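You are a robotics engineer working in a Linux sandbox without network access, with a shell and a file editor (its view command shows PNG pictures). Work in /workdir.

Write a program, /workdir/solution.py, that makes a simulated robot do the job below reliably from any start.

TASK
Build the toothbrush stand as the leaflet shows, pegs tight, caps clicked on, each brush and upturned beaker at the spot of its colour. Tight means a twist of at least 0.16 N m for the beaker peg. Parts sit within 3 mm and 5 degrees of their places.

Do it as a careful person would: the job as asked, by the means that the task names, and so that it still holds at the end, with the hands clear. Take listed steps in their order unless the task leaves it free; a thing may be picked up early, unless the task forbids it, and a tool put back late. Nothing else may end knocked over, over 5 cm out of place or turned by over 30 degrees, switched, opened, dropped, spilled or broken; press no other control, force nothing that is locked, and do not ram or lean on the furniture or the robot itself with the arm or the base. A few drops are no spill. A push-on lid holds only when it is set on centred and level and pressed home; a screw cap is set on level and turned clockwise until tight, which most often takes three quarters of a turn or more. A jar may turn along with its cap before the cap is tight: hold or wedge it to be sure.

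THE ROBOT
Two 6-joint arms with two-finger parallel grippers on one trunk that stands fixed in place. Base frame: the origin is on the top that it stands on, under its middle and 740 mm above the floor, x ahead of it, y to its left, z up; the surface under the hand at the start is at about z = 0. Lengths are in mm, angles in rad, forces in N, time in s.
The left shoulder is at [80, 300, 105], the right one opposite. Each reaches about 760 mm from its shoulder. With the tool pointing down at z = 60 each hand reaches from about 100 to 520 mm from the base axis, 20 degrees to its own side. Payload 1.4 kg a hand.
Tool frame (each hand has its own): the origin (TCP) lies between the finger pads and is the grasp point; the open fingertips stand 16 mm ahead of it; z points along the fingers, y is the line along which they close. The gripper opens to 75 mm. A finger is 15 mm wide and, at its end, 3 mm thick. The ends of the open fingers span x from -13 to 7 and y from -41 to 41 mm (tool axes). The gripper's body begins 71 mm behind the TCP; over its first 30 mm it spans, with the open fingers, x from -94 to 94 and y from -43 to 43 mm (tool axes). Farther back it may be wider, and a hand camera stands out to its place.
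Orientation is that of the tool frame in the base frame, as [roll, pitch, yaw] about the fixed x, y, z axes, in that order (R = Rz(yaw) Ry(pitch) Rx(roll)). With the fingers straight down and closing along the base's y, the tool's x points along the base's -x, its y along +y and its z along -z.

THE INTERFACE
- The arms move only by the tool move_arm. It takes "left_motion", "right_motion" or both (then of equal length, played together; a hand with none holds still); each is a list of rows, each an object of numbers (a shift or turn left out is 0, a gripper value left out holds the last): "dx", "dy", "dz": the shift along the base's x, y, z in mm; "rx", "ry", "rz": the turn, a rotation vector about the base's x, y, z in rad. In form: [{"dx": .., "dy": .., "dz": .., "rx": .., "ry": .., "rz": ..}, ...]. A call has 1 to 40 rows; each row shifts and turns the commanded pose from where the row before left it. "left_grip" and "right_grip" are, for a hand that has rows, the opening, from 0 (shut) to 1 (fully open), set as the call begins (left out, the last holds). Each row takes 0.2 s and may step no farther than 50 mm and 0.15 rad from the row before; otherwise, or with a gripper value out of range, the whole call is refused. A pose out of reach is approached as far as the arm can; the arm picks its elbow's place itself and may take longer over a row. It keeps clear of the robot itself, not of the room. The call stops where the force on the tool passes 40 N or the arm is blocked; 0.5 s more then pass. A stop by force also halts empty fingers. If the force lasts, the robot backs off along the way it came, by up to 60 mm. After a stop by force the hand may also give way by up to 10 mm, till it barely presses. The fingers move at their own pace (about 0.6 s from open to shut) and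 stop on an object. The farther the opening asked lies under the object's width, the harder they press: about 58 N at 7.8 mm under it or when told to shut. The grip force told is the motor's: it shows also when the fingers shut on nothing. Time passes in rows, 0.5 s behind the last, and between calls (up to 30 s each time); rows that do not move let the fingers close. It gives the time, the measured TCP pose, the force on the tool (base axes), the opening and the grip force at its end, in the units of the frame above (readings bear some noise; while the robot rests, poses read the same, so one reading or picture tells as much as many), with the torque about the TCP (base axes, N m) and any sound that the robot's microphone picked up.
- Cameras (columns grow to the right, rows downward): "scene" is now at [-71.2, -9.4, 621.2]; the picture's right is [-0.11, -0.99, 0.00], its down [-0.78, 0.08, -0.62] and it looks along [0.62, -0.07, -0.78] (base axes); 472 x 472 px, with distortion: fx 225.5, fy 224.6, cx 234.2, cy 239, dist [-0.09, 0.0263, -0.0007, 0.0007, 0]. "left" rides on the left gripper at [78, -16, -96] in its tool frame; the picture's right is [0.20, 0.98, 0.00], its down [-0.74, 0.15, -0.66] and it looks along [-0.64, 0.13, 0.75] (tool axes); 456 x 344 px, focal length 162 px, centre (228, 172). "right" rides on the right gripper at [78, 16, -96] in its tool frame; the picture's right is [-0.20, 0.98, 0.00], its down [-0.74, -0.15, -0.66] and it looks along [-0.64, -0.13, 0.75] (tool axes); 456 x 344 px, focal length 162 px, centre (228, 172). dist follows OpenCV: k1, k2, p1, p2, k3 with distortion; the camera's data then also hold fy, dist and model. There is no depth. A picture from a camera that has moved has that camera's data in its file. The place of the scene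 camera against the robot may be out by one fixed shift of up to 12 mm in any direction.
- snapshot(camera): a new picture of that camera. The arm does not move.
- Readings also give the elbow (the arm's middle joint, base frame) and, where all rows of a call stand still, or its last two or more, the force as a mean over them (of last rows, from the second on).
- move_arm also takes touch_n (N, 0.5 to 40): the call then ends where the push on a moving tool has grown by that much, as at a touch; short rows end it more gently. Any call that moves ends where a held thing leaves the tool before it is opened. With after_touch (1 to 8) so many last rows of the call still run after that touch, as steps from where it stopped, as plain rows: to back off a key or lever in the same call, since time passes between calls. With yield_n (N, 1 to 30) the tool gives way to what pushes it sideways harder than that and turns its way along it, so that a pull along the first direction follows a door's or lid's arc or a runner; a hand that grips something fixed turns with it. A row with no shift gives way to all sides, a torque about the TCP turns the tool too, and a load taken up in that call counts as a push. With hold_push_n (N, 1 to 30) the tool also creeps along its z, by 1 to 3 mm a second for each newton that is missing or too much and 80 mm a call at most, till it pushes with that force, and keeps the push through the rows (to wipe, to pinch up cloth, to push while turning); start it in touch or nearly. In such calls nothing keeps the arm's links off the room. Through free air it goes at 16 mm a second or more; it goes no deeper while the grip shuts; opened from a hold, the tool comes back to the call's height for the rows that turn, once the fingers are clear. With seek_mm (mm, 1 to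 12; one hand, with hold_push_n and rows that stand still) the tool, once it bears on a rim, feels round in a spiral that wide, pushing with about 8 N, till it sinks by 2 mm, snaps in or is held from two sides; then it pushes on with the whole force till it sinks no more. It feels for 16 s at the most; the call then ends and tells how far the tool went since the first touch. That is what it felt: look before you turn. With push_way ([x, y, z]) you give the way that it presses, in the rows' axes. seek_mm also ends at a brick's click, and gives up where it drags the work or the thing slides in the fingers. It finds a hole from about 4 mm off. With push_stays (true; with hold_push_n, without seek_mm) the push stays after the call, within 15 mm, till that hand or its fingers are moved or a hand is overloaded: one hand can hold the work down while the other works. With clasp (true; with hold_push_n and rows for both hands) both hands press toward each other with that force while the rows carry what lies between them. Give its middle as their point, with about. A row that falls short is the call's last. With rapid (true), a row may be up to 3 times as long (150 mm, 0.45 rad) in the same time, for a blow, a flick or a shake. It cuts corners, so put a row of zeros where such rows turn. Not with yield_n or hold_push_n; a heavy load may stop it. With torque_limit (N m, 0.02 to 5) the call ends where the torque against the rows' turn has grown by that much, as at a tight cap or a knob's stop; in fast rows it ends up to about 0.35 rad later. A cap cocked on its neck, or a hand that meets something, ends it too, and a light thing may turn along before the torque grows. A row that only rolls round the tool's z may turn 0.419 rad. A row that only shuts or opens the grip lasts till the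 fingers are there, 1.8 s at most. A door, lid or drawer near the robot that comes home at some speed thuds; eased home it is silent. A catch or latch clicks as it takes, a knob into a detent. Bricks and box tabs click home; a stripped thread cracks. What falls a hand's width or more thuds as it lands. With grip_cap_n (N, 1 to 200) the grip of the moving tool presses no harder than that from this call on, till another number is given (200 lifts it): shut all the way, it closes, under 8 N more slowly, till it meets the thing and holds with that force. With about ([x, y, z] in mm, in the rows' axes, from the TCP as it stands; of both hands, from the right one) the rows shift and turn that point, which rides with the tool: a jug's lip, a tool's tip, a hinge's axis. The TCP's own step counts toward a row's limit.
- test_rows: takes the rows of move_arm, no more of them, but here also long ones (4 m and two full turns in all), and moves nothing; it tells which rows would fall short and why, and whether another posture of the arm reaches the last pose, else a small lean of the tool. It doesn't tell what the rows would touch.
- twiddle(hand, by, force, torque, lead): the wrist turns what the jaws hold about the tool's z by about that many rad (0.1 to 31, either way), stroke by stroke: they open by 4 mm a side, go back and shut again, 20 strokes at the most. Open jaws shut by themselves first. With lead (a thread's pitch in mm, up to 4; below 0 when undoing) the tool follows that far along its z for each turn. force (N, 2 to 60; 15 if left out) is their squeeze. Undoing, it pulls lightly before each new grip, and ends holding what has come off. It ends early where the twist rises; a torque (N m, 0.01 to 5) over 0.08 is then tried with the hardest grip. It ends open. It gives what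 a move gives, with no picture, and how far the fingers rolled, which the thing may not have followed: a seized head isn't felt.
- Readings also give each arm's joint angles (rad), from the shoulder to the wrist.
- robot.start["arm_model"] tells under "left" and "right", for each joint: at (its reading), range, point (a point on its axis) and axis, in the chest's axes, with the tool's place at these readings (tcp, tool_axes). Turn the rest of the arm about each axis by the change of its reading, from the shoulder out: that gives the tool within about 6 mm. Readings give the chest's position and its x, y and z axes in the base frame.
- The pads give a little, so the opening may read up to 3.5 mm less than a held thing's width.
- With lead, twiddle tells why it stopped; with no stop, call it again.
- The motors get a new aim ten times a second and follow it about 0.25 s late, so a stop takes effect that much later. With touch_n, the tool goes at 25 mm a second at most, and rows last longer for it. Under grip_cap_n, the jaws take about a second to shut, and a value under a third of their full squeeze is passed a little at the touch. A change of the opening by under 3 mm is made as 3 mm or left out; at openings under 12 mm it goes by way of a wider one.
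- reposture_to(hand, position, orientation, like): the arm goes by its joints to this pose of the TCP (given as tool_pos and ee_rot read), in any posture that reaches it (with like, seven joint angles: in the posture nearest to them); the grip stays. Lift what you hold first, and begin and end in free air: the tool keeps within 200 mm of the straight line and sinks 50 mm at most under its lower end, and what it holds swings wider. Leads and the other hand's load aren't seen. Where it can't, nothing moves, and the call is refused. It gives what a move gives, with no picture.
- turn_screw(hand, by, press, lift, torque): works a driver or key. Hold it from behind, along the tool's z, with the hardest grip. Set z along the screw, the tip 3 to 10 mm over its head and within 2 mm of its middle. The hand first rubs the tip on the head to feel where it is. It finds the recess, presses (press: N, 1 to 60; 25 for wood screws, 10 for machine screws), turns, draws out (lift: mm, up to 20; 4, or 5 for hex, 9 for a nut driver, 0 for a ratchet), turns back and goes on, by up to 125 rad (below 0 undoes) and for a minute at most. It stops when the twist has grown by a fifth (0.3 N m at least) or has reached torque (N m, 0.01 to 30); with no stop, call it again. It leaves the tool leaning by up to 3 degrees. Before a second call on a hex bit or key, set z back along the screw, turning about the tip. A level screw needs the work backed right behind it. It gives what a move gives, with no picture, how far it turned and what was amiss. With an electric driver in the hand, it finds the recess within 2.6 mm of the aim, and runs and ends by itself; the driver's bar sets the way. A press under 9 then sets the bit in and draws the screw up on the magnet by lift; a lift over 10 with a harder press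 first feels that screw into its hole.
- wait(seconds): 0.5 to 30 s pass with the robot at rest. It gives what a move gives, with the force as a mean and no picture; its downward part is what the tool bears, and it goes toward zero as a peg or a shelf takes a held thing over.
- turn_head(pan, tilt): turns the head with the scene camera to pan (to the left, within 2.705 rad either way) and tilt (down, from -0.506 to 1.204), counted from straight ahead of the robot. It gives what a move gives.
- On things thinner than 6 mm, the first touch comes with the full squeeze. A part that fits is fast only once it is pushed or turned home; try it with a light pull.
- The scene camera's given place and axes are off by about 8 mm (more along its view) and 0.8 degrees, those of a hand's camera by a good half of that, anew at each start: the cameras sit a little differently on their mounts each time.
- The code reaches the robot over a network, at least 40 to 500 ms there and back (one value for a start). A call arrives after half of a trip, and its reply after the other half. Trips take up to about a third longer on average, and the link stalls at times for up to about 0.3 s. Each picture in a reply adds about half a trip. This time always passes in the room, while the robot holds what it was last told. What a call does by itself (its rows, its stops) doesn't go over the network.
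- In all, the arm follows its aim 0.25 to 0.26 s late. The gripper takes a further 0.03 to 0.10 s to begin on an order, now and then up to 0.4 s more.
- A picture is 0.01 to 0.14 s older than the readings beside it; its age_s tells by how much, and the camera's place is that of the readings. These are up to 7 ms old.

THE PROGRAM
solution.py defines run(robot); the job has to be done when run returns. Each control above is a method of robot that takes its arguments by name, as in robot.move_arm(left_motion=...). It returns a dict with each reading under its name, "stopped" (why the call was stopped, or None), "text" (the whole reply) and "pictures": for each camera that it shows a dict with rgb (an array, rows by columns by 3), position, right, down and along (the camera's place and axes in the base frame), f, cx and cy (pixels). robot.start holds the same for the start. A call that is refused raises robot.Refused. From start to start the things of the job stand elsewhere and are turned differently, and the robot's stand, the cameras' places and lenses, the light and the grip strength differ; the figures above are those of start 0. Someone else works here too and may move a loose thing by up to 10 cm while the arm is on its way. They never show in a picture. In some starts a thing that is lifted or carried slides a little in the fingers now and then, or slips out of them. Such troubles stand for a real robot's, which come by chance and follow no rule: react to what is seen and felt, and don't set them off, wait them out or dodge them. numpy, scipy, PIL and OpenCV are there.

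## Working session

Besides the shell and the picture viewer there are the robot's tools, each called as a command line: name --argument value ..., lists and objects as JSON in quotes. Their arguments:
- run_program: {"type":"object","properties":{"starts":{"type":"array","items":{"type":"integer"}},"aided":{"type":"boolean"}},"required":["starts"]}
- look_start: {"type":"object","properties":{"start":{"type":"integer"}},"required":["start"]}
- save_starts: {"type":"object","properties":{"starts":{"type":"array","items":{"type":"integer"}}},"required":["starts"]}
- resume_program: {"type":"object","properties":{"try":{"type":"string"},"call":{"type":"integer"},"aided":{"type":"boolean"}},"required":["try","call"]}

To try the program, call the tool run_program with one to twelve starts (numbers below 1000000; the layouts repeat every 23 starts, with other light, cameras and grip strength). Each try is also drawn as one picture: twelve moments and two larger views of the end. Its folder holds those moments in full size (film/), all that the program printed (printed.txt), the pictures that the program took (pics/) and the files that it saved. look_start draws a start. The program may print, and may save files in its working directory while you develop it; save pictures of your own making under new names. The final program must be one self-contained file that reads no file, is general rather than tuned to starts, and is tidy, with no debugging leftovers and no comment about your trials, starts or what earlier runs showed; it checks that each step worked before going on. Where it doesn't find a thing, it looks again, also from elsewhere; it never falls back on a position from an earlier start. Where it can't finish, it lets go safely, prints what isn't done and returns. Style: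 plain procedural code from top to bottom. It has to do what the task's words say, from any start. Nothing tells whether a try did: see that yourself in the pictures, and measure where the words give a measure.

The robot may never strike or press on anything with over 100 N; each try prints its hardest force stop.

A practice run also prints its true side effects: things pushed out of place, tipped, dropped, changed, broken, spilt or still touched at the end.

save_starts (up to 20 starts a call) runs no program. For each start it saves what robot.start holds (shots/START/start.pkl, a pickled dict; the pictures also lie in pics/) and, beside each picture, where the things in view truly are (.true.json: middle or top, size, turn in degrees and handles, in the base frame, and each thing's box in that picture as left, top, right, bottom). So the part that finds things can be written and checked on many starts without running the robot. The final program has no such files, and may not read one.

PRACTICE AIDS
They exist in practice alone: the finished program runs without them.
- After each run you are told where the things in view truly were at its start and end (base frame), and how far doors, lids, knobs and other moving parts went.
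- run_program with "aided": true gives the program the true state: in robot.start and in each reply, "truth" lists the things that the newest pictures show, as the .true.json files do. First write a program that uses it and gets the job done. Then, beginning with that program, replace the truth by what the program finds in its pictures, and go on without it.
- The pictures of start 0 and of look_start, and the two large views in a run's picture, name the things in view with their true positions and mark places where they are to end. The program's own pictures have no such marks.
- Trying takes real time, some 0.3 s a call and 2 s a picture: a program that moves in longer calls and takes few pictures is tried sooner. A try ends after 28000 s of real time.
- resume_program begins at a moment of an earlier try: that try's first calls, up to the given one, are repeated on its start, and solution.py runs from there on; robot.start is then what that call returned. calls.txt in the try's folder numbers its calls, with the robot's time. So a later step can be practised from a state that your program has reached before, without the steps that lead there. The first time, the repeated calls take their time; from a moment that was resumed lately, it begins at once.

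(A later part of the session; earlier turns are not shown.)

```bash
cd /workdir/src; cat > b_parts.py <<'E'


# ---------------------------------------------------------------- the parts

# Ranges of red-over-blue, greenness and lightness, as logarithms taken against the table.
PAINTS = {
    "table": [(-0.06, 0.05), (-0.02, 0.02), (-0.8, 0.6)],
    "cream": [(0.37, 0.55), (0.0, 0.06), (-0.8, 0.9)],
    "white": [(0.24, 0.35), (-0.01, 0.03), (-0.3, 0.9)],
    "dark": [(0.08, 0.35), (-0.06, 0.06), (-4.0, -0.6)],
    "wood": [(0.68, 1.05), (0.02, 0.15), (-1.1, 0.5)],
    "green": [(0.05, 0.3), (0.27, 0.5), (-1.2, 0.5)],
    "orange": [(1.08, 2.0), (0.0, 0.18), (-1.2, 0.7)],
    "yellow": [(1.0, 2.5), (0.27, 0.85), (-1.2, 0.7)],
    "pink": [(0.35, 0.7), (-0.45, -0.22), (-0.6, 0.7)],
    "red": [(0.95, 2.0), (-0.7, -0.28), (-1.4, 0.3)],
}
MODEL_ERROR = np.array([0.15, 0.15, 0.15, 0.0015, 0.0015, 0.0015])
FOOT_TOP, SOCKET_X, STUD_X, BRUSH_X = 20.0, 86.3, 145.6, (-54, -18, 18, 54)

FOOT = [box(0, 0, 0, FOOT_TOP, 360, 90), patch(0, 0, FOOT_TOP, 141.7, 33.6)] \
    + [disc(x, -32, FOOT_TOP, 14) for x in BRUSH_X] \
    + [solid for side in (-1, 1) for solid in (
        patch(side * SOCKET_X, 0, FOOT_TOP, 12.9, 12.9), disc(side * STUD_X, -36.5, FOOT_TOP, 13),
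        cone(side * STUD_X, 0, FOOT_TOP, 31, 6, 6, "blind"))]
LEAFLET = [loft(*[[(x, -96, 0), (x, 39, 265), (x, 96, 0)] for x in (-210, 210)])]
HOLDER = [box(0, 0, 0, 20, 110, 40)]
RACK = [box(0, 0, 0, 50, 180, 45)]
DISH = [box(0, 0, 0, 19, 140, 32)] + [disc(x, 0, 19, 17) for x in BRUSH_X]
POST = [box(0, 0, 0, 13, 12, 12), cone(0, 0, 13, 93, 19, 19), cone(0, 0, 93, 115, 10, 10)]
BRIDGE = [box(0, 0, 0, 12, 204, 34)] + [disc(x, 0, 12, 19) for x in BRUSH_X] \
    + [disc(x, 0, 12, 11) for x in (-SOCKET_X, SOCKET_X)]
CAP = [cone(0, 0, 0, 17, 21, 21)]
PEG = [cone(0, 0, 0, 12, 26, 26), cone(0, 0, 12, 83, 11, 11), cone(0, 0, 83, 95, 35, 35)]
BEAKER = [cone(0, 0, 0, 86, 56, 47)]
BRUSH = [cone(0, 0, 0, 125, 12, 12), cone(0, 0, 125, 155, 12, 5), box(0, 0, 155, 185, 12, 4.5),
         box(0, -7, 157, 183, 11, 10, "blind")]


def lying(lower_radius, upper_radius, span, start=0.0):
    """A round thing on its side, resting on two rims that are span apart; the lower one is at height start on it."""
    return shift(z=lower_radius * np.cos(np.arctan2(upper_radius - lower_radius, span))) \
        @ turn(Y, PI / 2 - np.arctan2(upper_radius - lower_radius, span)) @ shift(z=-start)


def upside_down(height):
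    return shift(z=height) @ turn(X, PI)


def kind(solids, symmetry, rests):
    return Bag(solids=solids, symmetry=symmetry, rests=rests)


KINDS = {
    "foot": kind(FOOT, 1, [shift()]),
    "leaflet": kind(LEAFLET, 1, [shift()]),
    "rack": kind(RACK, 2, [shift()]),
    "holder": kind(HOLDER, 2, [shift()]),
    "dish": kind(DISH, 2, [shift()]),
    "post": kind(POST, 4, [lying(9.5, 9.5, 80)]),
    "bridge": kind(BRIDGE, 2, [shift()]),
    "cap": kind(CAP, 24, [shift()]),
    "peg": kind(PEG, 24, [lying(13, 18, 83)]),
    "beaker": kind(BEAKER, 24, [shift()]),
    "brush": kind(BRUSH, 1, [lying(6, 6, 100)]),
}
INVENTORY = [("foot", "cream"), ("leaflet", "white"), ("rack", "wood"), ("holder", "wood"), ("post", "wood"),
             ("post", "wood"), ("brush", "red"), ("brush", "yellow"), ("brush", "pink"), ("brush", "dark"),
             ("bridge", "wood"), ("dish", "white"), ("beaker", "green"), ("beaker", "orange"), ("peg", "white"),
             ("peg", "white"), ("cap", "dark"), ("cap", "dark")]


def surface_points(solids, spacing=9.0):
    """Points along all edges of the solids, thinned out to about the given spacing."""
    points = []
    for solid in solids:
        for start, end in solid.corners[solid.edges[:, :2]] if solid.role != "mark" else []:
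            points += list(np.linspace(start, end, 2 + int(norm(end - start) / spacing)))
    kept = [points[0]]
    for point in points:
        if norm(kept - point, axis=1).min() > 0.6 * spacing:
            kept.append(point)
    return np.array(kept)
E
sed -i 's/np.float32(\[0.07, 0.04, 0.13\])/np.float32([0.05, 0.04, 0.13])/' e_vision.py
cat > f_find.py <<'E'


# ---------------------------------------------------------------- finding things and keeping track of them

def root_of(covariance):
    values, vectors = np.linalg.eigh(covariance)
    return vectors * np.sqrt(np.maximum(values, 0))


def convincing(sighting):
    return sighting is not None and sighting.quality > 0.6 and sighting.count >= 10 and sighting.surprise < 6


def track(thing, view):
    """Looks for a thing where it is expected. True if seen, False if it is not there, None if it is out of sight."""
    pose, slopes = expected(thing, view)
    scenery = stage(view)
    edges = visible_edges(view, scenery, thing, pose)
    if (~edges.crease).sum() < 14:
        return None
    sighting = fit(view, scenery, thing, pose, root_of(slopes @ world.covariance @ slopes.T + np.diag(MODEL_ERROR ** 2) * 4))
    thing.sighting = sighting
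    if not convincing(sighting):
        return False
    absorb_sighting(thing, view, sighting)
    return True


def unexplained(view, scenery):
    """The pixels that show neither the robot nor a known thing."""
    height, width = view.rgb.shape[:2]
    grid = np.stack(np.meshgrid(np.arange(1, width, 3), np.arange(1, height, 3)), -1)
    rays = rays_of(view, grid.reshape(-1, 2))
    covered = (first_hits(scenery.things, rays)[1] >= 0) | behind_arms(scenery, 2000 * rays)
    covered = cv2.resize(covered.reshape(grid.shape[:2]).astype(np.uint8), None, fx=3, fy=3, interpolation=cv2.INTER_NEAREST)
    return np.pad(cv2.dilate(covered, np.ones((5, 5))) == 0, (0, 2), "edge")[:height, :width]


def on_level(view, pixels, height):
    """Where the rays through pixels come down to a height; far away if they do not."""
    eye = eye_of(view)[0]
    ways = rays_of(view, pixels) @ eye[:3, :3].T
    return eye[:3, 3] + ways * (eye[2, 3] - height) / np.maximum(-ways[..., 2:], 1e-3)


def guesses(thing, view, free, rests):
    """For each patch of a thing's paint and each way it can rest, the poses on the table that fill the patch best."""
    painted, to_eye = likeness(view, thing.paint), inv(eye_of(view)[0])
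    evidence = np.pad(((2 * painted - 1) * free)[1:-1, 1:-1].astype(np.float32), 1)
    mask = cv2.morphologyEx(((painted > 0.5) & free).astype(np.uint8), cv2.MORPH_OPEN, np.ones((2, 2)))
    _, _, stats, middles = cv2.connectedComponentsWithStats(cv2.morphologyEx(mask, cv2.MORPH_CLOSE, np.ones((3, 3))))
    size = np.ptp(thing.points, axis=0)
    for area, middle in zip(stats[1:, 4], middles[1:]):
        for rest in rests:
            points = carry(rest, thing.points)
            centre = points.mean(0)
            spot = on_level(view, middle, centre[2])
            depth = carry(to_eye, spot)[2]
            if not over_table(spot) or not 0.12 < area * (depth / view.focal[0]) ** 2 / np.prod(np.sort(size)[1:]) < 4:
                continue
            slides = RANDOM.normal(size=(2, 50, 72)) * size.max() * np.linspace(0, 0.15, 50)[:, None]
            poses = shift(spot[0] + slides[0], spot[1] + slides[1]) @ turn(Z, np.arange(72) * PI / 36) @ shift(*-centre[:2])
            inner = (centre + 0.85 * (points - centre))[::1 + len(points) // 50]
            pixels = pixels_of(view, carry(to_eye @ poses.reshape(-1, 4, 4), inner))
            scores = lookup(evidence, pixels).mean(1).reshape(50, 72)
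            halves = [np.unravel_index(scores.argmax(), scores.shape)]
            opposite = (halves[0][1] + 36) % 72
            halves.append((scores[:, opposite].argmax(), opposite))
            for k in halves[:1 if thing.kind.symmetry % 2 == 0 and rest[2, 2] > 0.9 else 2]:
                if scores[k] > 0.1:
                    yield poses[k] @ rest


def over_table(point):
    return norm(point[:2] - [200, 0]) < 750


def try_guesses(thing, view, poses):
    """Puts a thing at the pose that the picture bears out best, if it bears out any."""
    scenery, to_eye, results = stage(view), inv(eye_of(view)[0]), []
    middle, size = thing.points.mean(0), np.ptp(thing.points, axis=0).max()
    for pose in poses:
        sighting = fit(view, scenery, thing, to_eye @ pose, doubt_of(pose, 3 + size / 25, 1, 0.015, 0.1, middle))
        if convincing(sighting) and sighting.share > 0.25:
            results.append((sighting.count * sighting.quality ** 3, inv(to_eye) @ sighting.best, pose, sighting))
    if not results:
        return False
    _, pose, guess, sighting = max(results, key=lambda result: result[0])
    yaw = untwist(pose @ inv(guess))[5]
    level = shift(*carry(pose, middle)[:2]) @ turn(Z, yaw) @ shift(*-carry(guess, middle)[:2]) @ guess
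    believe(thing, level, doubt_of(level, 30, 0.1, 0.001, 0.3 * (thing.kind.symmetry < 24 or level[2, 2] < 0.9), middle))
    thing.sighting = sighting
    absorb_sighting(thing, view, sighting)
    return True


def search(thing, view):
    return try_guesses(thing, view, list(guesses(thing, view, unexplained(view, stage(view)), thing.kind.rests)))
E
cat > z_setup.py <<'E'


def note_joints(arm, joints):
    let_wander(arm, norm(joints - arm.joints))
    arm.joints = joints
    arm.play = -BACKLASH * np.clip(2 * (arm.aim - joints) / FRICTION, -1, 1)


def pose_in(reply, side):
    return pose_of(Rotation.from_euler("xyz", reply[side + "_ee_rot"]).as_matrix(), np.array(reply[side + "_tool_pos"]))


def set_up(robot):
    start = robot.start
    world.robot = robot
    for side, sign in (("left", -1), ("right", 1)):
        tool, shoulder = pose_in(start, side), shift(60, -300 * sign, 105)
        mount, joints = inv(tool) @ given_pose(start["pictures"][side]), solve(shoulder, tool)
        offsets, sags = [0.01, 0.015, 0.025, 0.045, 0.02, 0.045], [0, 0.001, 0.002, 0.005, 0.01, 0]
        world.arms.append(Bag(
            side=side, sign=sign, shoulder=shoulder, given_mount=mount, joints=joints, aim=joints, command=tool,
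            play=np.zeros(6), gap=start[side + "_finger_gap"], held=None,
            errors=np.r_[np.zeros(6), 0, 0.001, 0.003, 0.005, 0.02, 0, np.zeros(6)],
            slot=add_unknowns(np.r_[offsets, sags, WANDER]),
            base=add_frame(shoulder @ turn(Y, -0.015), [9, 4, 4, 0.008, 0.01, 0.005]),
            mount=add_frame(mount, [4.5, 4.5, 5, 0.008, 0.008, 0.008])))
    world.scene = add_frame(np.eye(4), [8, 8, 10, 0.013, 0.013, 0.013])
    for name, paint in INVENTORY:
        kind = KINDS[name]
        world.things.append(add_frame(None, [0] * 6, name=name, paint=paint, kind=kind, solids=kind.solids,
                                      points=surface_points(kind.solids, 40 if name == "leaflet" else 9), holder=None))
    lens = np.array(start["pictures"]["scene"]["position"])
    square = np.array([(-1, -1, 0), (1, -1, 0), (1, 1, 0), (-1, 1, 0)])
    solids = [cone(0, 0, 0, 45, 112, 112), loft(square * 28, square * 28 + lens - [45, 0, 30])]
    for arm in world.arms:
        x, y = arm.shoulder[:2, 3]
        solids += [box(x, y, 0, 10, 76, 204), cone(x, y, 10, 145, 96, 96)]
    world.fixed.append(Bag(name="stand", paint="dark", solids=solids, pose=np.eye(4), holder=None))
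E
cat > /workdir/dev/h.py <<'E'
import sys,glob,pickle,json,time,numpy as np,cv2
sys.path.insert(0,'/workdir/dev')
from mont import mont,snaps
np.set_printoptions(precision=2,suppress=True,linewidth=200)
def source(): return ''.join(open(f).read() for f in sorted(glob.glob('/workdir/src/*.py')))
def load():
    import types
    m=types.ModuleType('sol');open('/tmp/sol_cat.py','w').write(source());exec(compile(source(),'/tmp/sol_cat.py','exec'),m.__dict__);return m
def overlay(m,view,sc=2,balls=False,crop=None):
    im=cv2.resize(view.rgb.astype(np.uint8),None,fx=sc,fy=sc,interpolation=cv2.INTER_CUBIC);s=m.stage(view)
    for t,p in s.things:
        if t.name=='stand' and not balls: continue
        e=m.visible_edges(view,s,t,p)
        if not len(e.pixels): continue
        off,f=m.match_edges(view,t.paint,e,1.5)
        for uv,o,k in zip(e.pixels,off,f): cv2.circle(im,tuple(map(int,np.round((uv+.5)*sc-.5))),1 if sc>2 else 0,(0,255,0) if k and abs(o)<.8 else (255,0,0),-1)
    if balls:
        for c,r in zip(s.centres,s.radii):
            if c[2]>30: cv2.circle(im,tuple(map(int,(m.pixels_of(view,c)+.5)*sc)),int(r/np.linalg.norm(c)*view.focal[0]*sc*np.linalg.norm(c)/c[2]),(255,255,0),1)
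    return im[:int(crop*sc)] if crop else im
E
cat > /workdir/dev/t1.py <<'E'
from h import *
ims=[]
for s in map(int,sys.argv[1].split(',')):
    m=load();st=pickle.load(open(f'shots/{s}/start.pkl','rb'));m.set_up(m.Bag(start=st))
    v=m.view_of('scene',st['pictures']['scene']);t0=time.time();o=''
    for t in m.world.things:
        if t.name in('post','brush'): continue
        if m.search(t,v): o+=f' {t.name}{t.pose[:2,3].round().astype(int)}q{t.sighting.quality:.2f}'
        else: o+=f' NO-{t.name}'
    print(s,round(time.time()-t0,1),o);ims.append(overlay(m,v,2,True))
mont(ims,2,'v/a.png')
E
cd /workdir; OMP_NUM_THREADS=1 python3 dev/t1.py 1,2,15,17
```

```text
1 1.9  NO-foot NO-leaflet NO-rack holder[371 174]q0.80 bridge[ 447 -167]q0.80 dish[449  77]q0.95 NO-beaker beaker[ 206 -358]q0.94 peg[306 280]q0.88 NO-peg cap[136 233]q1.00 cap[277 164]q1.00
2 1.6  foot[268 -61]q0.92 leaflet[-190 -442]q0.88 NO-rack holder[381 213]q0.69 bridge[392  28]q0.84 dish[160  58]q0.89 beaker[ 338 -511]q0.77 beaker[ 151 -225]q1.00 peg[336 300]q0.97 peg[393 313]q0.86 NO-cap cap[322 183]q1.00
15 2.1  foot[199 220]q0.95 NO-leaflet NO-rack holder[ 55 -91]q0.65 bridge[246  31]q0.95 dish[436 233]q0.82 NO-beaker beaker[-63 116]q0.92 NO-peg NO-peg NO-cap NO-cap
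17 2.0  foot[ 213 -108]q0.91 leaflet[-243 -483]q0.85 NO-rack holder[324 176]q0.77 bridge[ 461 -368]q0.77 dish[ 321 -207]q0.99 beaker[ 327 -554]q0.76 beaker[ 191 -398]q1.00 peg[271 211]q0.92 peg[458 208]q0.87 cap[100  -2]q1.00 cap[349  23]q1.00
```

View /workdir/v/a.png

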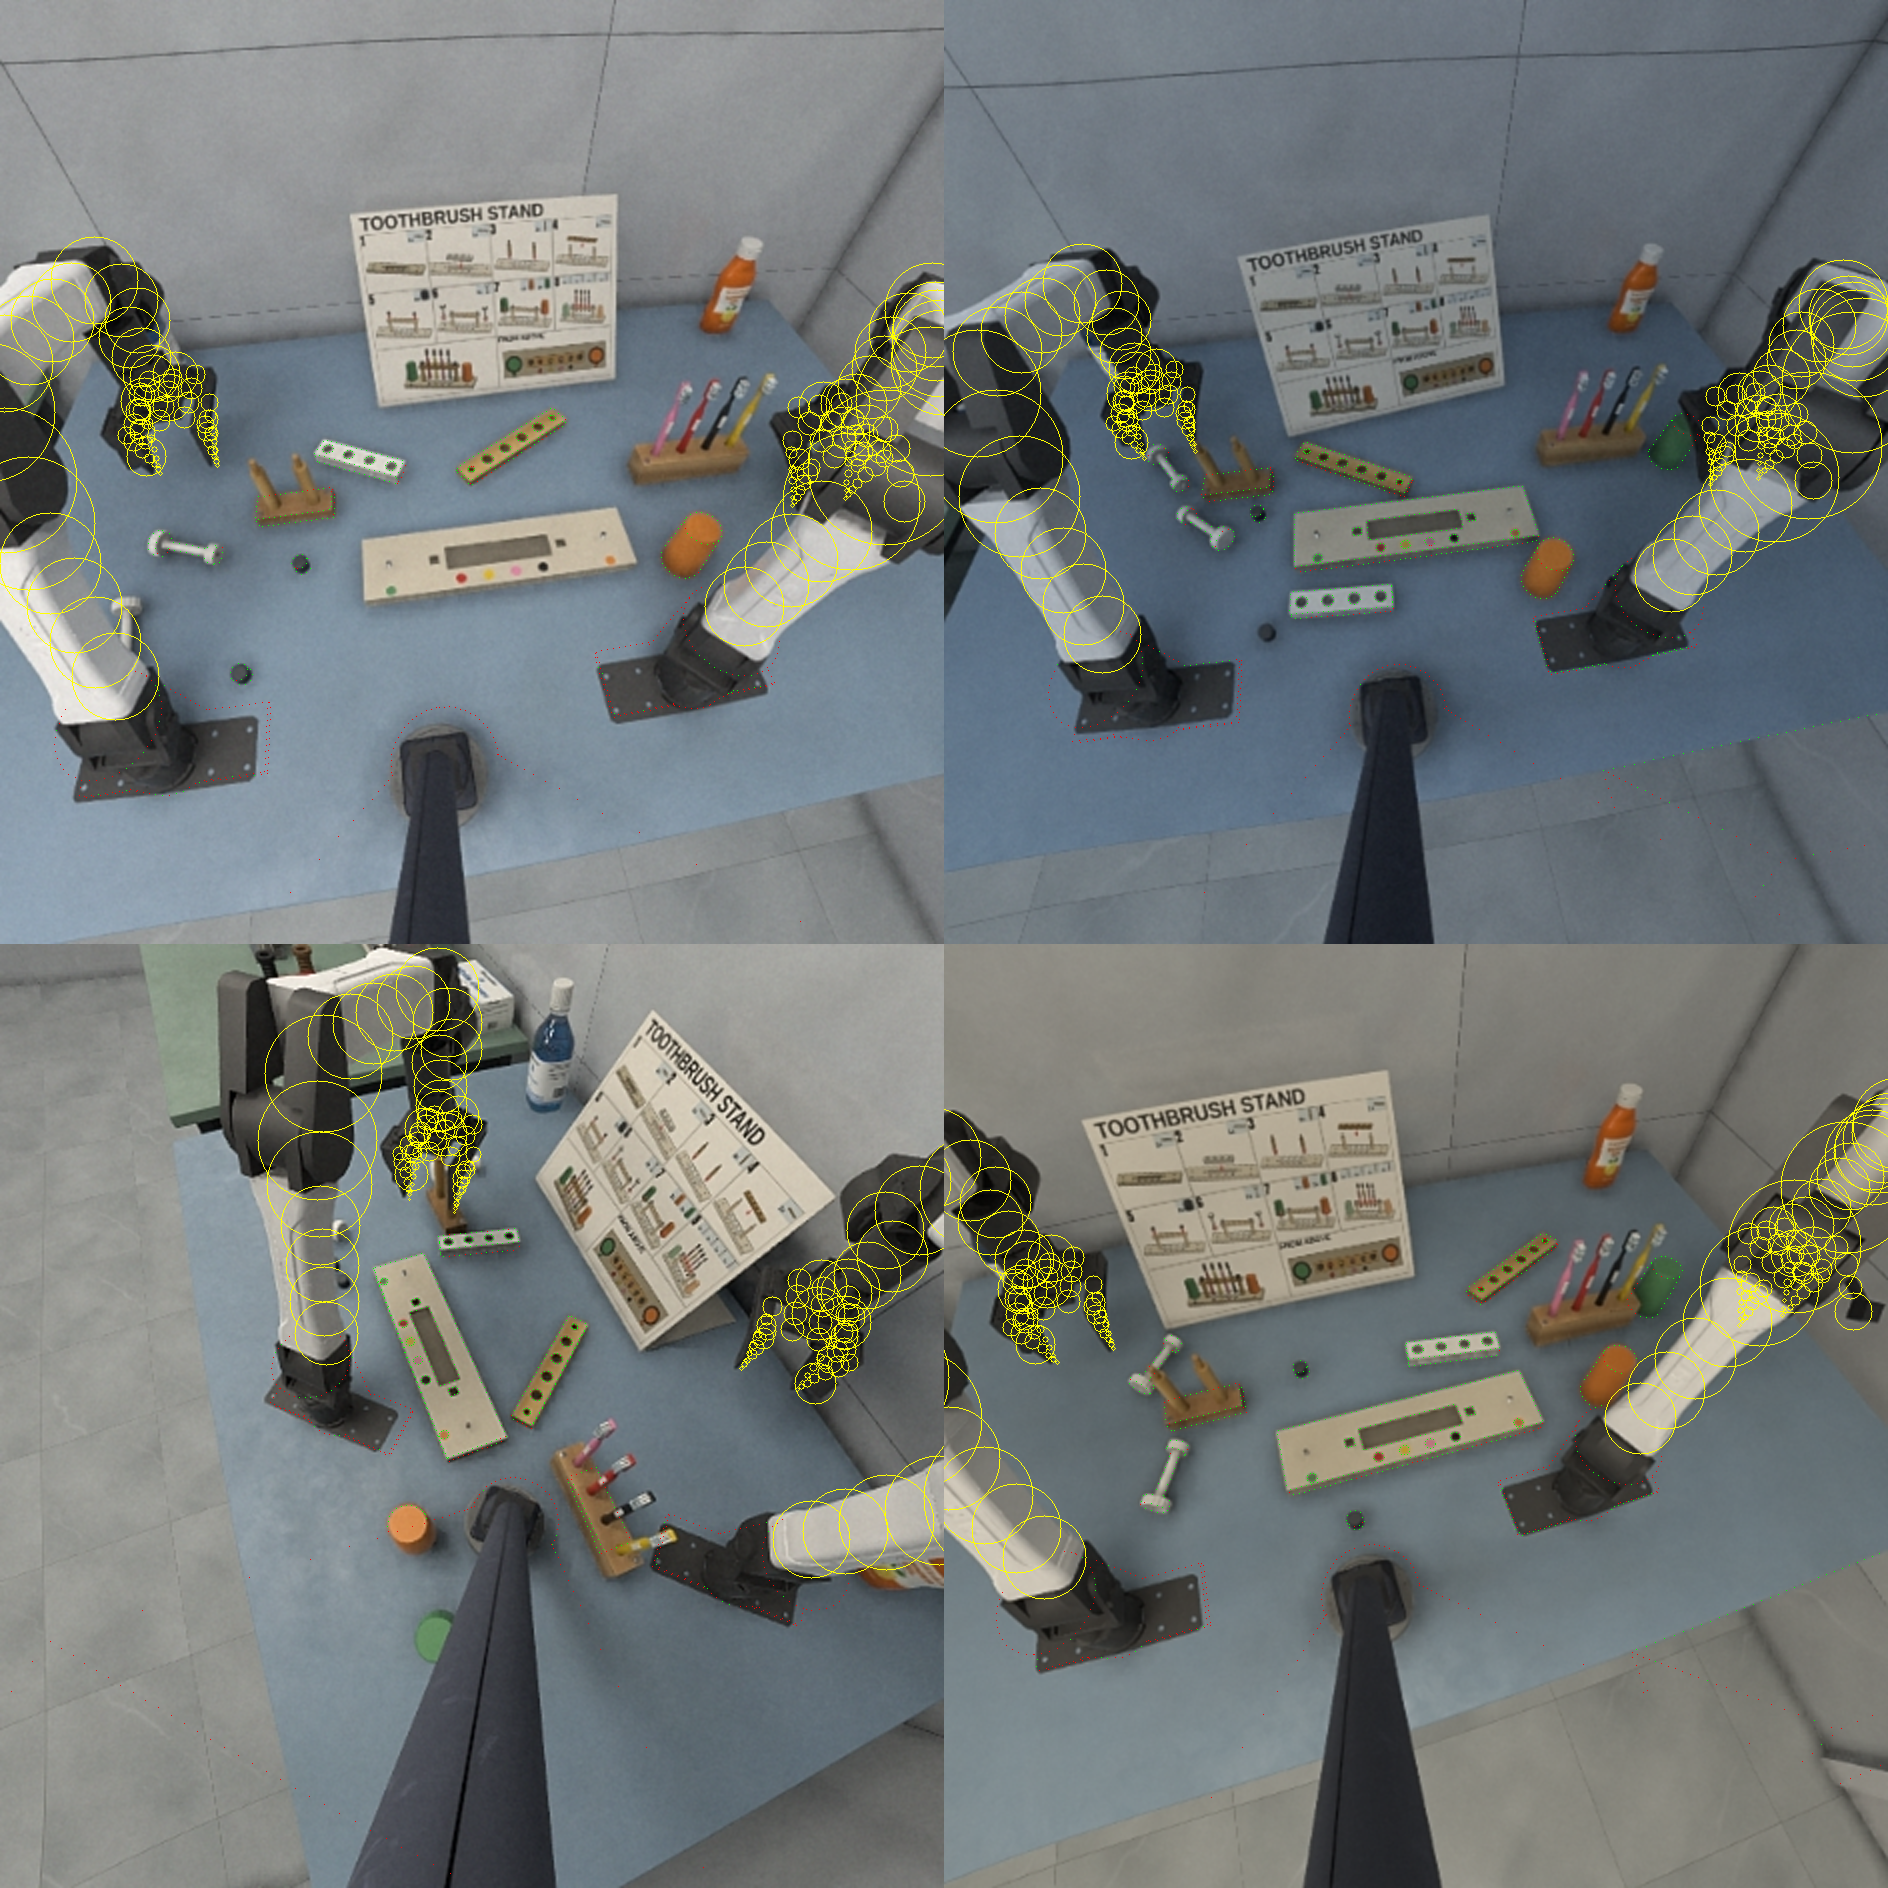

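```bash
cd /workdir; python3 - <<'E'
s=open('src/z_setup.py').read()
s=s.replace('''    lens = np.array(start["pictures"]["scene"]["position"])
''','''    neck = carry(given_pose(start["pictures"]["scene"]), [0, 0, -118])
''').replace("loft(square * 28, square * 28 + lens - [45, 0, 30])","loft(square * 24, square * 24 + neck)").replace("cone(0, 0, 0, 45, 112, 112)","cone(0, 0, 0, 8, 116, 116), box(0, 0, 8, 50, 84, 84)")
open('src/z_setup.py','w').write(s)
s=open('src/f_find.py').read()
s=s.replace('''def over_table(point):
    return norm(point[:2] - [200, 0]) < 750
''','''def map_table(view):
    """Adds what a picture shows of the table top to its known outline."""
    mask = cv2.erode((likeness(view, "table") > 0.6).astype(np.uint8), np.ones((3, 3)))
    _, labels, stats, _ = cv2.connectedComponentsWithStats(mask)
    rows, columns = np.nonzero(np.isin(labels, np.flatnonzero(stats[:, 4] > 1500)) & (mask > 0))
    points = on_level(view, np.c_[columns, rows][::7], 0)[:, :2]
    points = np.r_[world.table, points[norm(points, axis=1) < 1200]].astype(np.float32)
    world.table = cv2.convexHull(points)[:, 0]


def over_table(point):
    return cv2.pointPolygonTest(world.table, (float(point[0]), float(point[1])), True) > -30
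''')
open('src/f_find.py','w').write(s)
s=open('src/d_filter.py').read()
s=s.replace("table_colours={})","table_colours={}, table=np.zeros((0, 2)))")
open('src/d_filter.py','w').write(s)
E
cat > dev/t2.py <<'E'
from h import *
def replay(m,run='runs/007_start3',start=3,verbose=True):
    st=pickle.load(open(f'shots/{start}/start.pkl','rb'));m.set_up(m.Bag(start=st));W=m.world
    v=m.view_of('scene',st['pictures']['scene']);m.map_table(v);views=[v]
    by=lambda n,k=0:[t for t in W.things if t.name==n][k]
    Yaw=lambda x,y,z,d:m.shift(x,y,z)@m.turn(2,np.radians(d))
    def put(t,p,s=3,tilt=.001,yaw=.03): m.believe(t,p,m.doubt_of(p,s,.1,tilt,yaw))
    put(by('foot'),Yaw(258,-60,0,-90),.01,yaw=1e-5)
    put(by('rack'),Yaw(365,-375,0,-90));put(by('holder'),Yaw(378,215,0,-90))
    put(by('post',0),Yaw(378,243,7,-90),1,.01);put(by('post',1),Yaw(378,187,7,-90),1,.01)
    for k,y in enumerate((-355,-435,-315,-395)): put(by('brush',k),Yaw(368,y,4,-105 if k==1 else -90),1.5,.03,.1)
    m.track(by('foot'),v)
    for t in W.things:
        if t.pose is None: m.search(t,v)
    if verbose: print([t.name for t in W.things if t.pose is None])
    L=pickle.load(open(run+'/log.pkl','rb'));ent=[]
    for e in L:
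        if e[0]=='go':
            for a in W.arms:
                if a.side==e[1]: a.aim=m.solve(a.shoulder,e[2])
                a.gap=e[4][a.side+'_finger_gap'];m.note_joints(a,m.solve(a.shoulder,m.pose_in(e[4],a.side)))
        else:
            v=m.view_of(e[1],e[3]['pictures'][e[1]]);views.append(v);o=''
            for t in W.things:
                if t.pose is None: continue
                r=m.track(t,v)
                if r is not None: o+=f" {t.name[:4]}{'' if r else '!'}"+(f"{t.sighting.quality*10:.0f}/{t.sighting.surprise:.0f}" if t.sighting else '')
                if r: ent.append((t,v,t.sighting))
            if verbose: print(len(views)-2,e[1][0],o)
    return views,ent
if __name__=='__main__':
    m=load();t0=time.time();views,ent=replay(m);print(time.time()-t0)
    for t in m.world.things:
        if t.pose is not None: print(t.name,t.paint,m.carry(t.pose,(t.points.max(0)+t.points.min(0))/2))
    for a in m.world.arms: print(a.errors*1e3,m.untwist(np.linalg.inv(a.shoulder)@a.base.pose)*[1,1,1,1e3,1e3,1e3],m.untwist(np.linalg.inv(a.given_mount)@a.mount.pose)*[1,1,1,1e3,1e3,1e3])
    mont([overlay(m,views[i+1],2,False,220) for i in (0,6,13,14,16,18,20,22,25,27,44,49)],2,'v/a.png')
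E
OMP_NUM_THREADS=1 python3 dev/t2.py
```

```text
['leaflet', 'beaker', 'peg', 'cap']
0 l  hold9/2 post8/1 post9/1 peg9/5 cap7/4
1 l  hold10/3 peg8/2
2 l  foot10/3 hold9/2 post9/1 post10/1 dish8/1 beak9/1 peg9/3
3 l  hold9/2 peg8/2
4 l  hold9/2 post8/2 post10/1 peg8/4 cap7/1
5 l  hold9/2 post7/2 peg8/2
6 l  hold10/3 post8/2 peg8/3
7 l  hold9/5 post8/1 dish8/4 peg8/2
8 l  post!1/3
9 l  post!0/2
10 l 
11 l  hold9/3 post!0/0 post7/2 brid8/3 dish9/2
12 l  hold8/3 post!0/0 post!6/1
13 l  foot10/2 rack!4/2 hold10/1 post!6/2 brus7/1 brid8/1 dish10/1
14 l  hold9/2 post!1/2 post6/1 brid8/2 dish9/5
15 r  rack8/3 brus7/4 brus7/2
16 r  rack9/2 brus9/2 brus7/2 brus7/1
17 r  rack9/2
18 r  rack!7/6 brus!5/4 brus!5/4 brus7/2 brus!6/5 brid9/4
19 r  rack!7/6 brus6/5 brus!6/2 brus!5/3 brus7/3 brid9/4
20 r  rack7/5 brus!5/3 brus!6/1 brus6/3 brus!5/3 brid!2/3 dish!3/2
21 r  rack7/4 brus6/4 brus!6/2 brus8/1 brus6/1
22 r  rack!0/0 brid!6/4 dish8/4
23 r  foot!10/7 hold!4/1 post!6/3 brid!7/7 dish9/4 peg!4/2
24 r  foot!9/7 brid6/4 dish8/3
25 r  foot!10/8 rack!6/3 hold!6/3 post9/2 brus8/2 brus7/3 brid!9/7
26 r  foot!10/10 rack!6/6 hold6/1 post!3/2 post8/2 brus8/1 brus7/2 brid!8/8 dish9/5
27 r  foot!10/11 rack!3/4 brid8/5 dish9/3 beak!2/5
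28 r  foot10/6 brid9/3 dish8/2 beak7/2
29 l  foot8/3 hold9/1 post!0/0 post9/1 brid6/1 dish9/1 beak10/1 peg7/2 cap9/0
30 s  foot9/1 rack!4/2 hold8/1 post!4/2 post8/0 brid!6/1 dish8/1 beak10/1 peg9/1
31 r  foot8/5 rack!4/5 hold7/4 post9/1 brid9/1 dish!4/0
32 l  foot8/1 hold9/0 post!0/0 post8/1 brid6/1 dish9/1 beak10/1 peg7/1 cap9/0
33 s  foot9/0 rack!4/2 hold9/1 post!4/1 post9/0 brid8/0 dish7/1 beak9/1 peg9/1
34 r  foot10/5 brid8/2 dish7/3 peg!3/3
35 l  foot8/1 hold9/1 post!0/0 post8/1 brid7/1 dish9/1 beak9/1 peg7/1 cap9/0
36 s  foot9/1 hold9/1 post!3/1 post9/0 brid9/0 dish!5/0 beak9/1 peg9/1
37 r  foot10/6 brid8/5 dish7/4 beak8/3
38 l  foot8/1 hold9/0 post!0/0 post8/1 brid7/1 dish9/0 beak9/1 peg7/1 cap9/0
39 s  foot9/1 rack!4/2 hold9/0 post!2/1 post9/0 brid8/1 dish9/0 beak10/1 peg9/1
40 r  foot9/4 hold7/3 dish7/4 beak8/3 peg7/3 cap!6/1
41 l  foot8/1 hold9/0 post!0/0 post8/1 brid!6/1 dish9/1 beak9/0 peg7/1 cap9/0
42 s  foot9/1 rack!5/3 hold9/0 post!2/1 post9/0 brid9/1 dish8/0 beak10/1 peg9/1
43 l  foot8/1 hold9/0 post!0/0 post9/0 brid!5/1 dish9/0 beak9/1 peg7/1 cap9/0
44 r  foot9/2 rack!4/6 hold6/2 post!5/3 post9/1 brid9/1 dish7/1
45 r  foot9/2 rack!3/6 hold7/1 post!4/3 post9/1 brid9/1 dish7/1
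46 r  foot9/1 rack!3/6 hold6/1 post!4/3 post9/1 brid9/1 dish6/1
47 r  foot9/0 rack!3/6 hold7/1 post!4/3 post9/1 brid9/1 dish6/1
48 r  foot9/1 rack!3/6 hold7/1 post!4/3 post9/1 brid9/1 dish7/1
49 r  foot8/1 rack!4/6 hold!5/1 post!5/2 post9/1 brid8/0 dish7/0
9.458643198013306
foot cream [257.99 -59.95  15.68]
rack wood [ 374.6  -377.43   24.85]
holder wood [378.36 216.18   9.53]
post wood [378.37 244.29  64.46]
post wood [378.57 188.14  64.41]
brush red [ 364.88 -357.05   96.51]
brush yellow [ 370.37 -435.06   96.55]
brush pink [ 365.37 -316.07   96.36]
brush dark [ 366.68 -398.6    96.45]
bridge wood [ 434.68 -171.93    6.14]
dish white [417.12  31.73   9.63]
beaker orange [ 120.27 -169.92   43.04]
peg white [276.44 325.33  16.38]
cap dark [272.36 193.15   8.36]
[ -5.72   3.75 -18.51 -57.75 -11.86 -12.5    0.     0.6    1.28   5.71   6.06   0.    -0.36  -0.18   0.44   1.23  -0.65   1.16] [-16.52   2.25  -1.76  -4.79 -12.26  -1.51] [ 4.    2.37 -9.81 13.17  4.44  1.34]
[-16.35  19.43 -50.22   9.84 -16.6  -28.58   0.     0.3    4.37  13.18  28.19   0.    -0.23   0.26   1.61  -1.15  -1.41  -0.52] [ -6.13  -1.82  -0.29 -22.29 -27.21  -4.36] [ 1.84 -0.08  2.25  6.27 -4.49  3.65]
```

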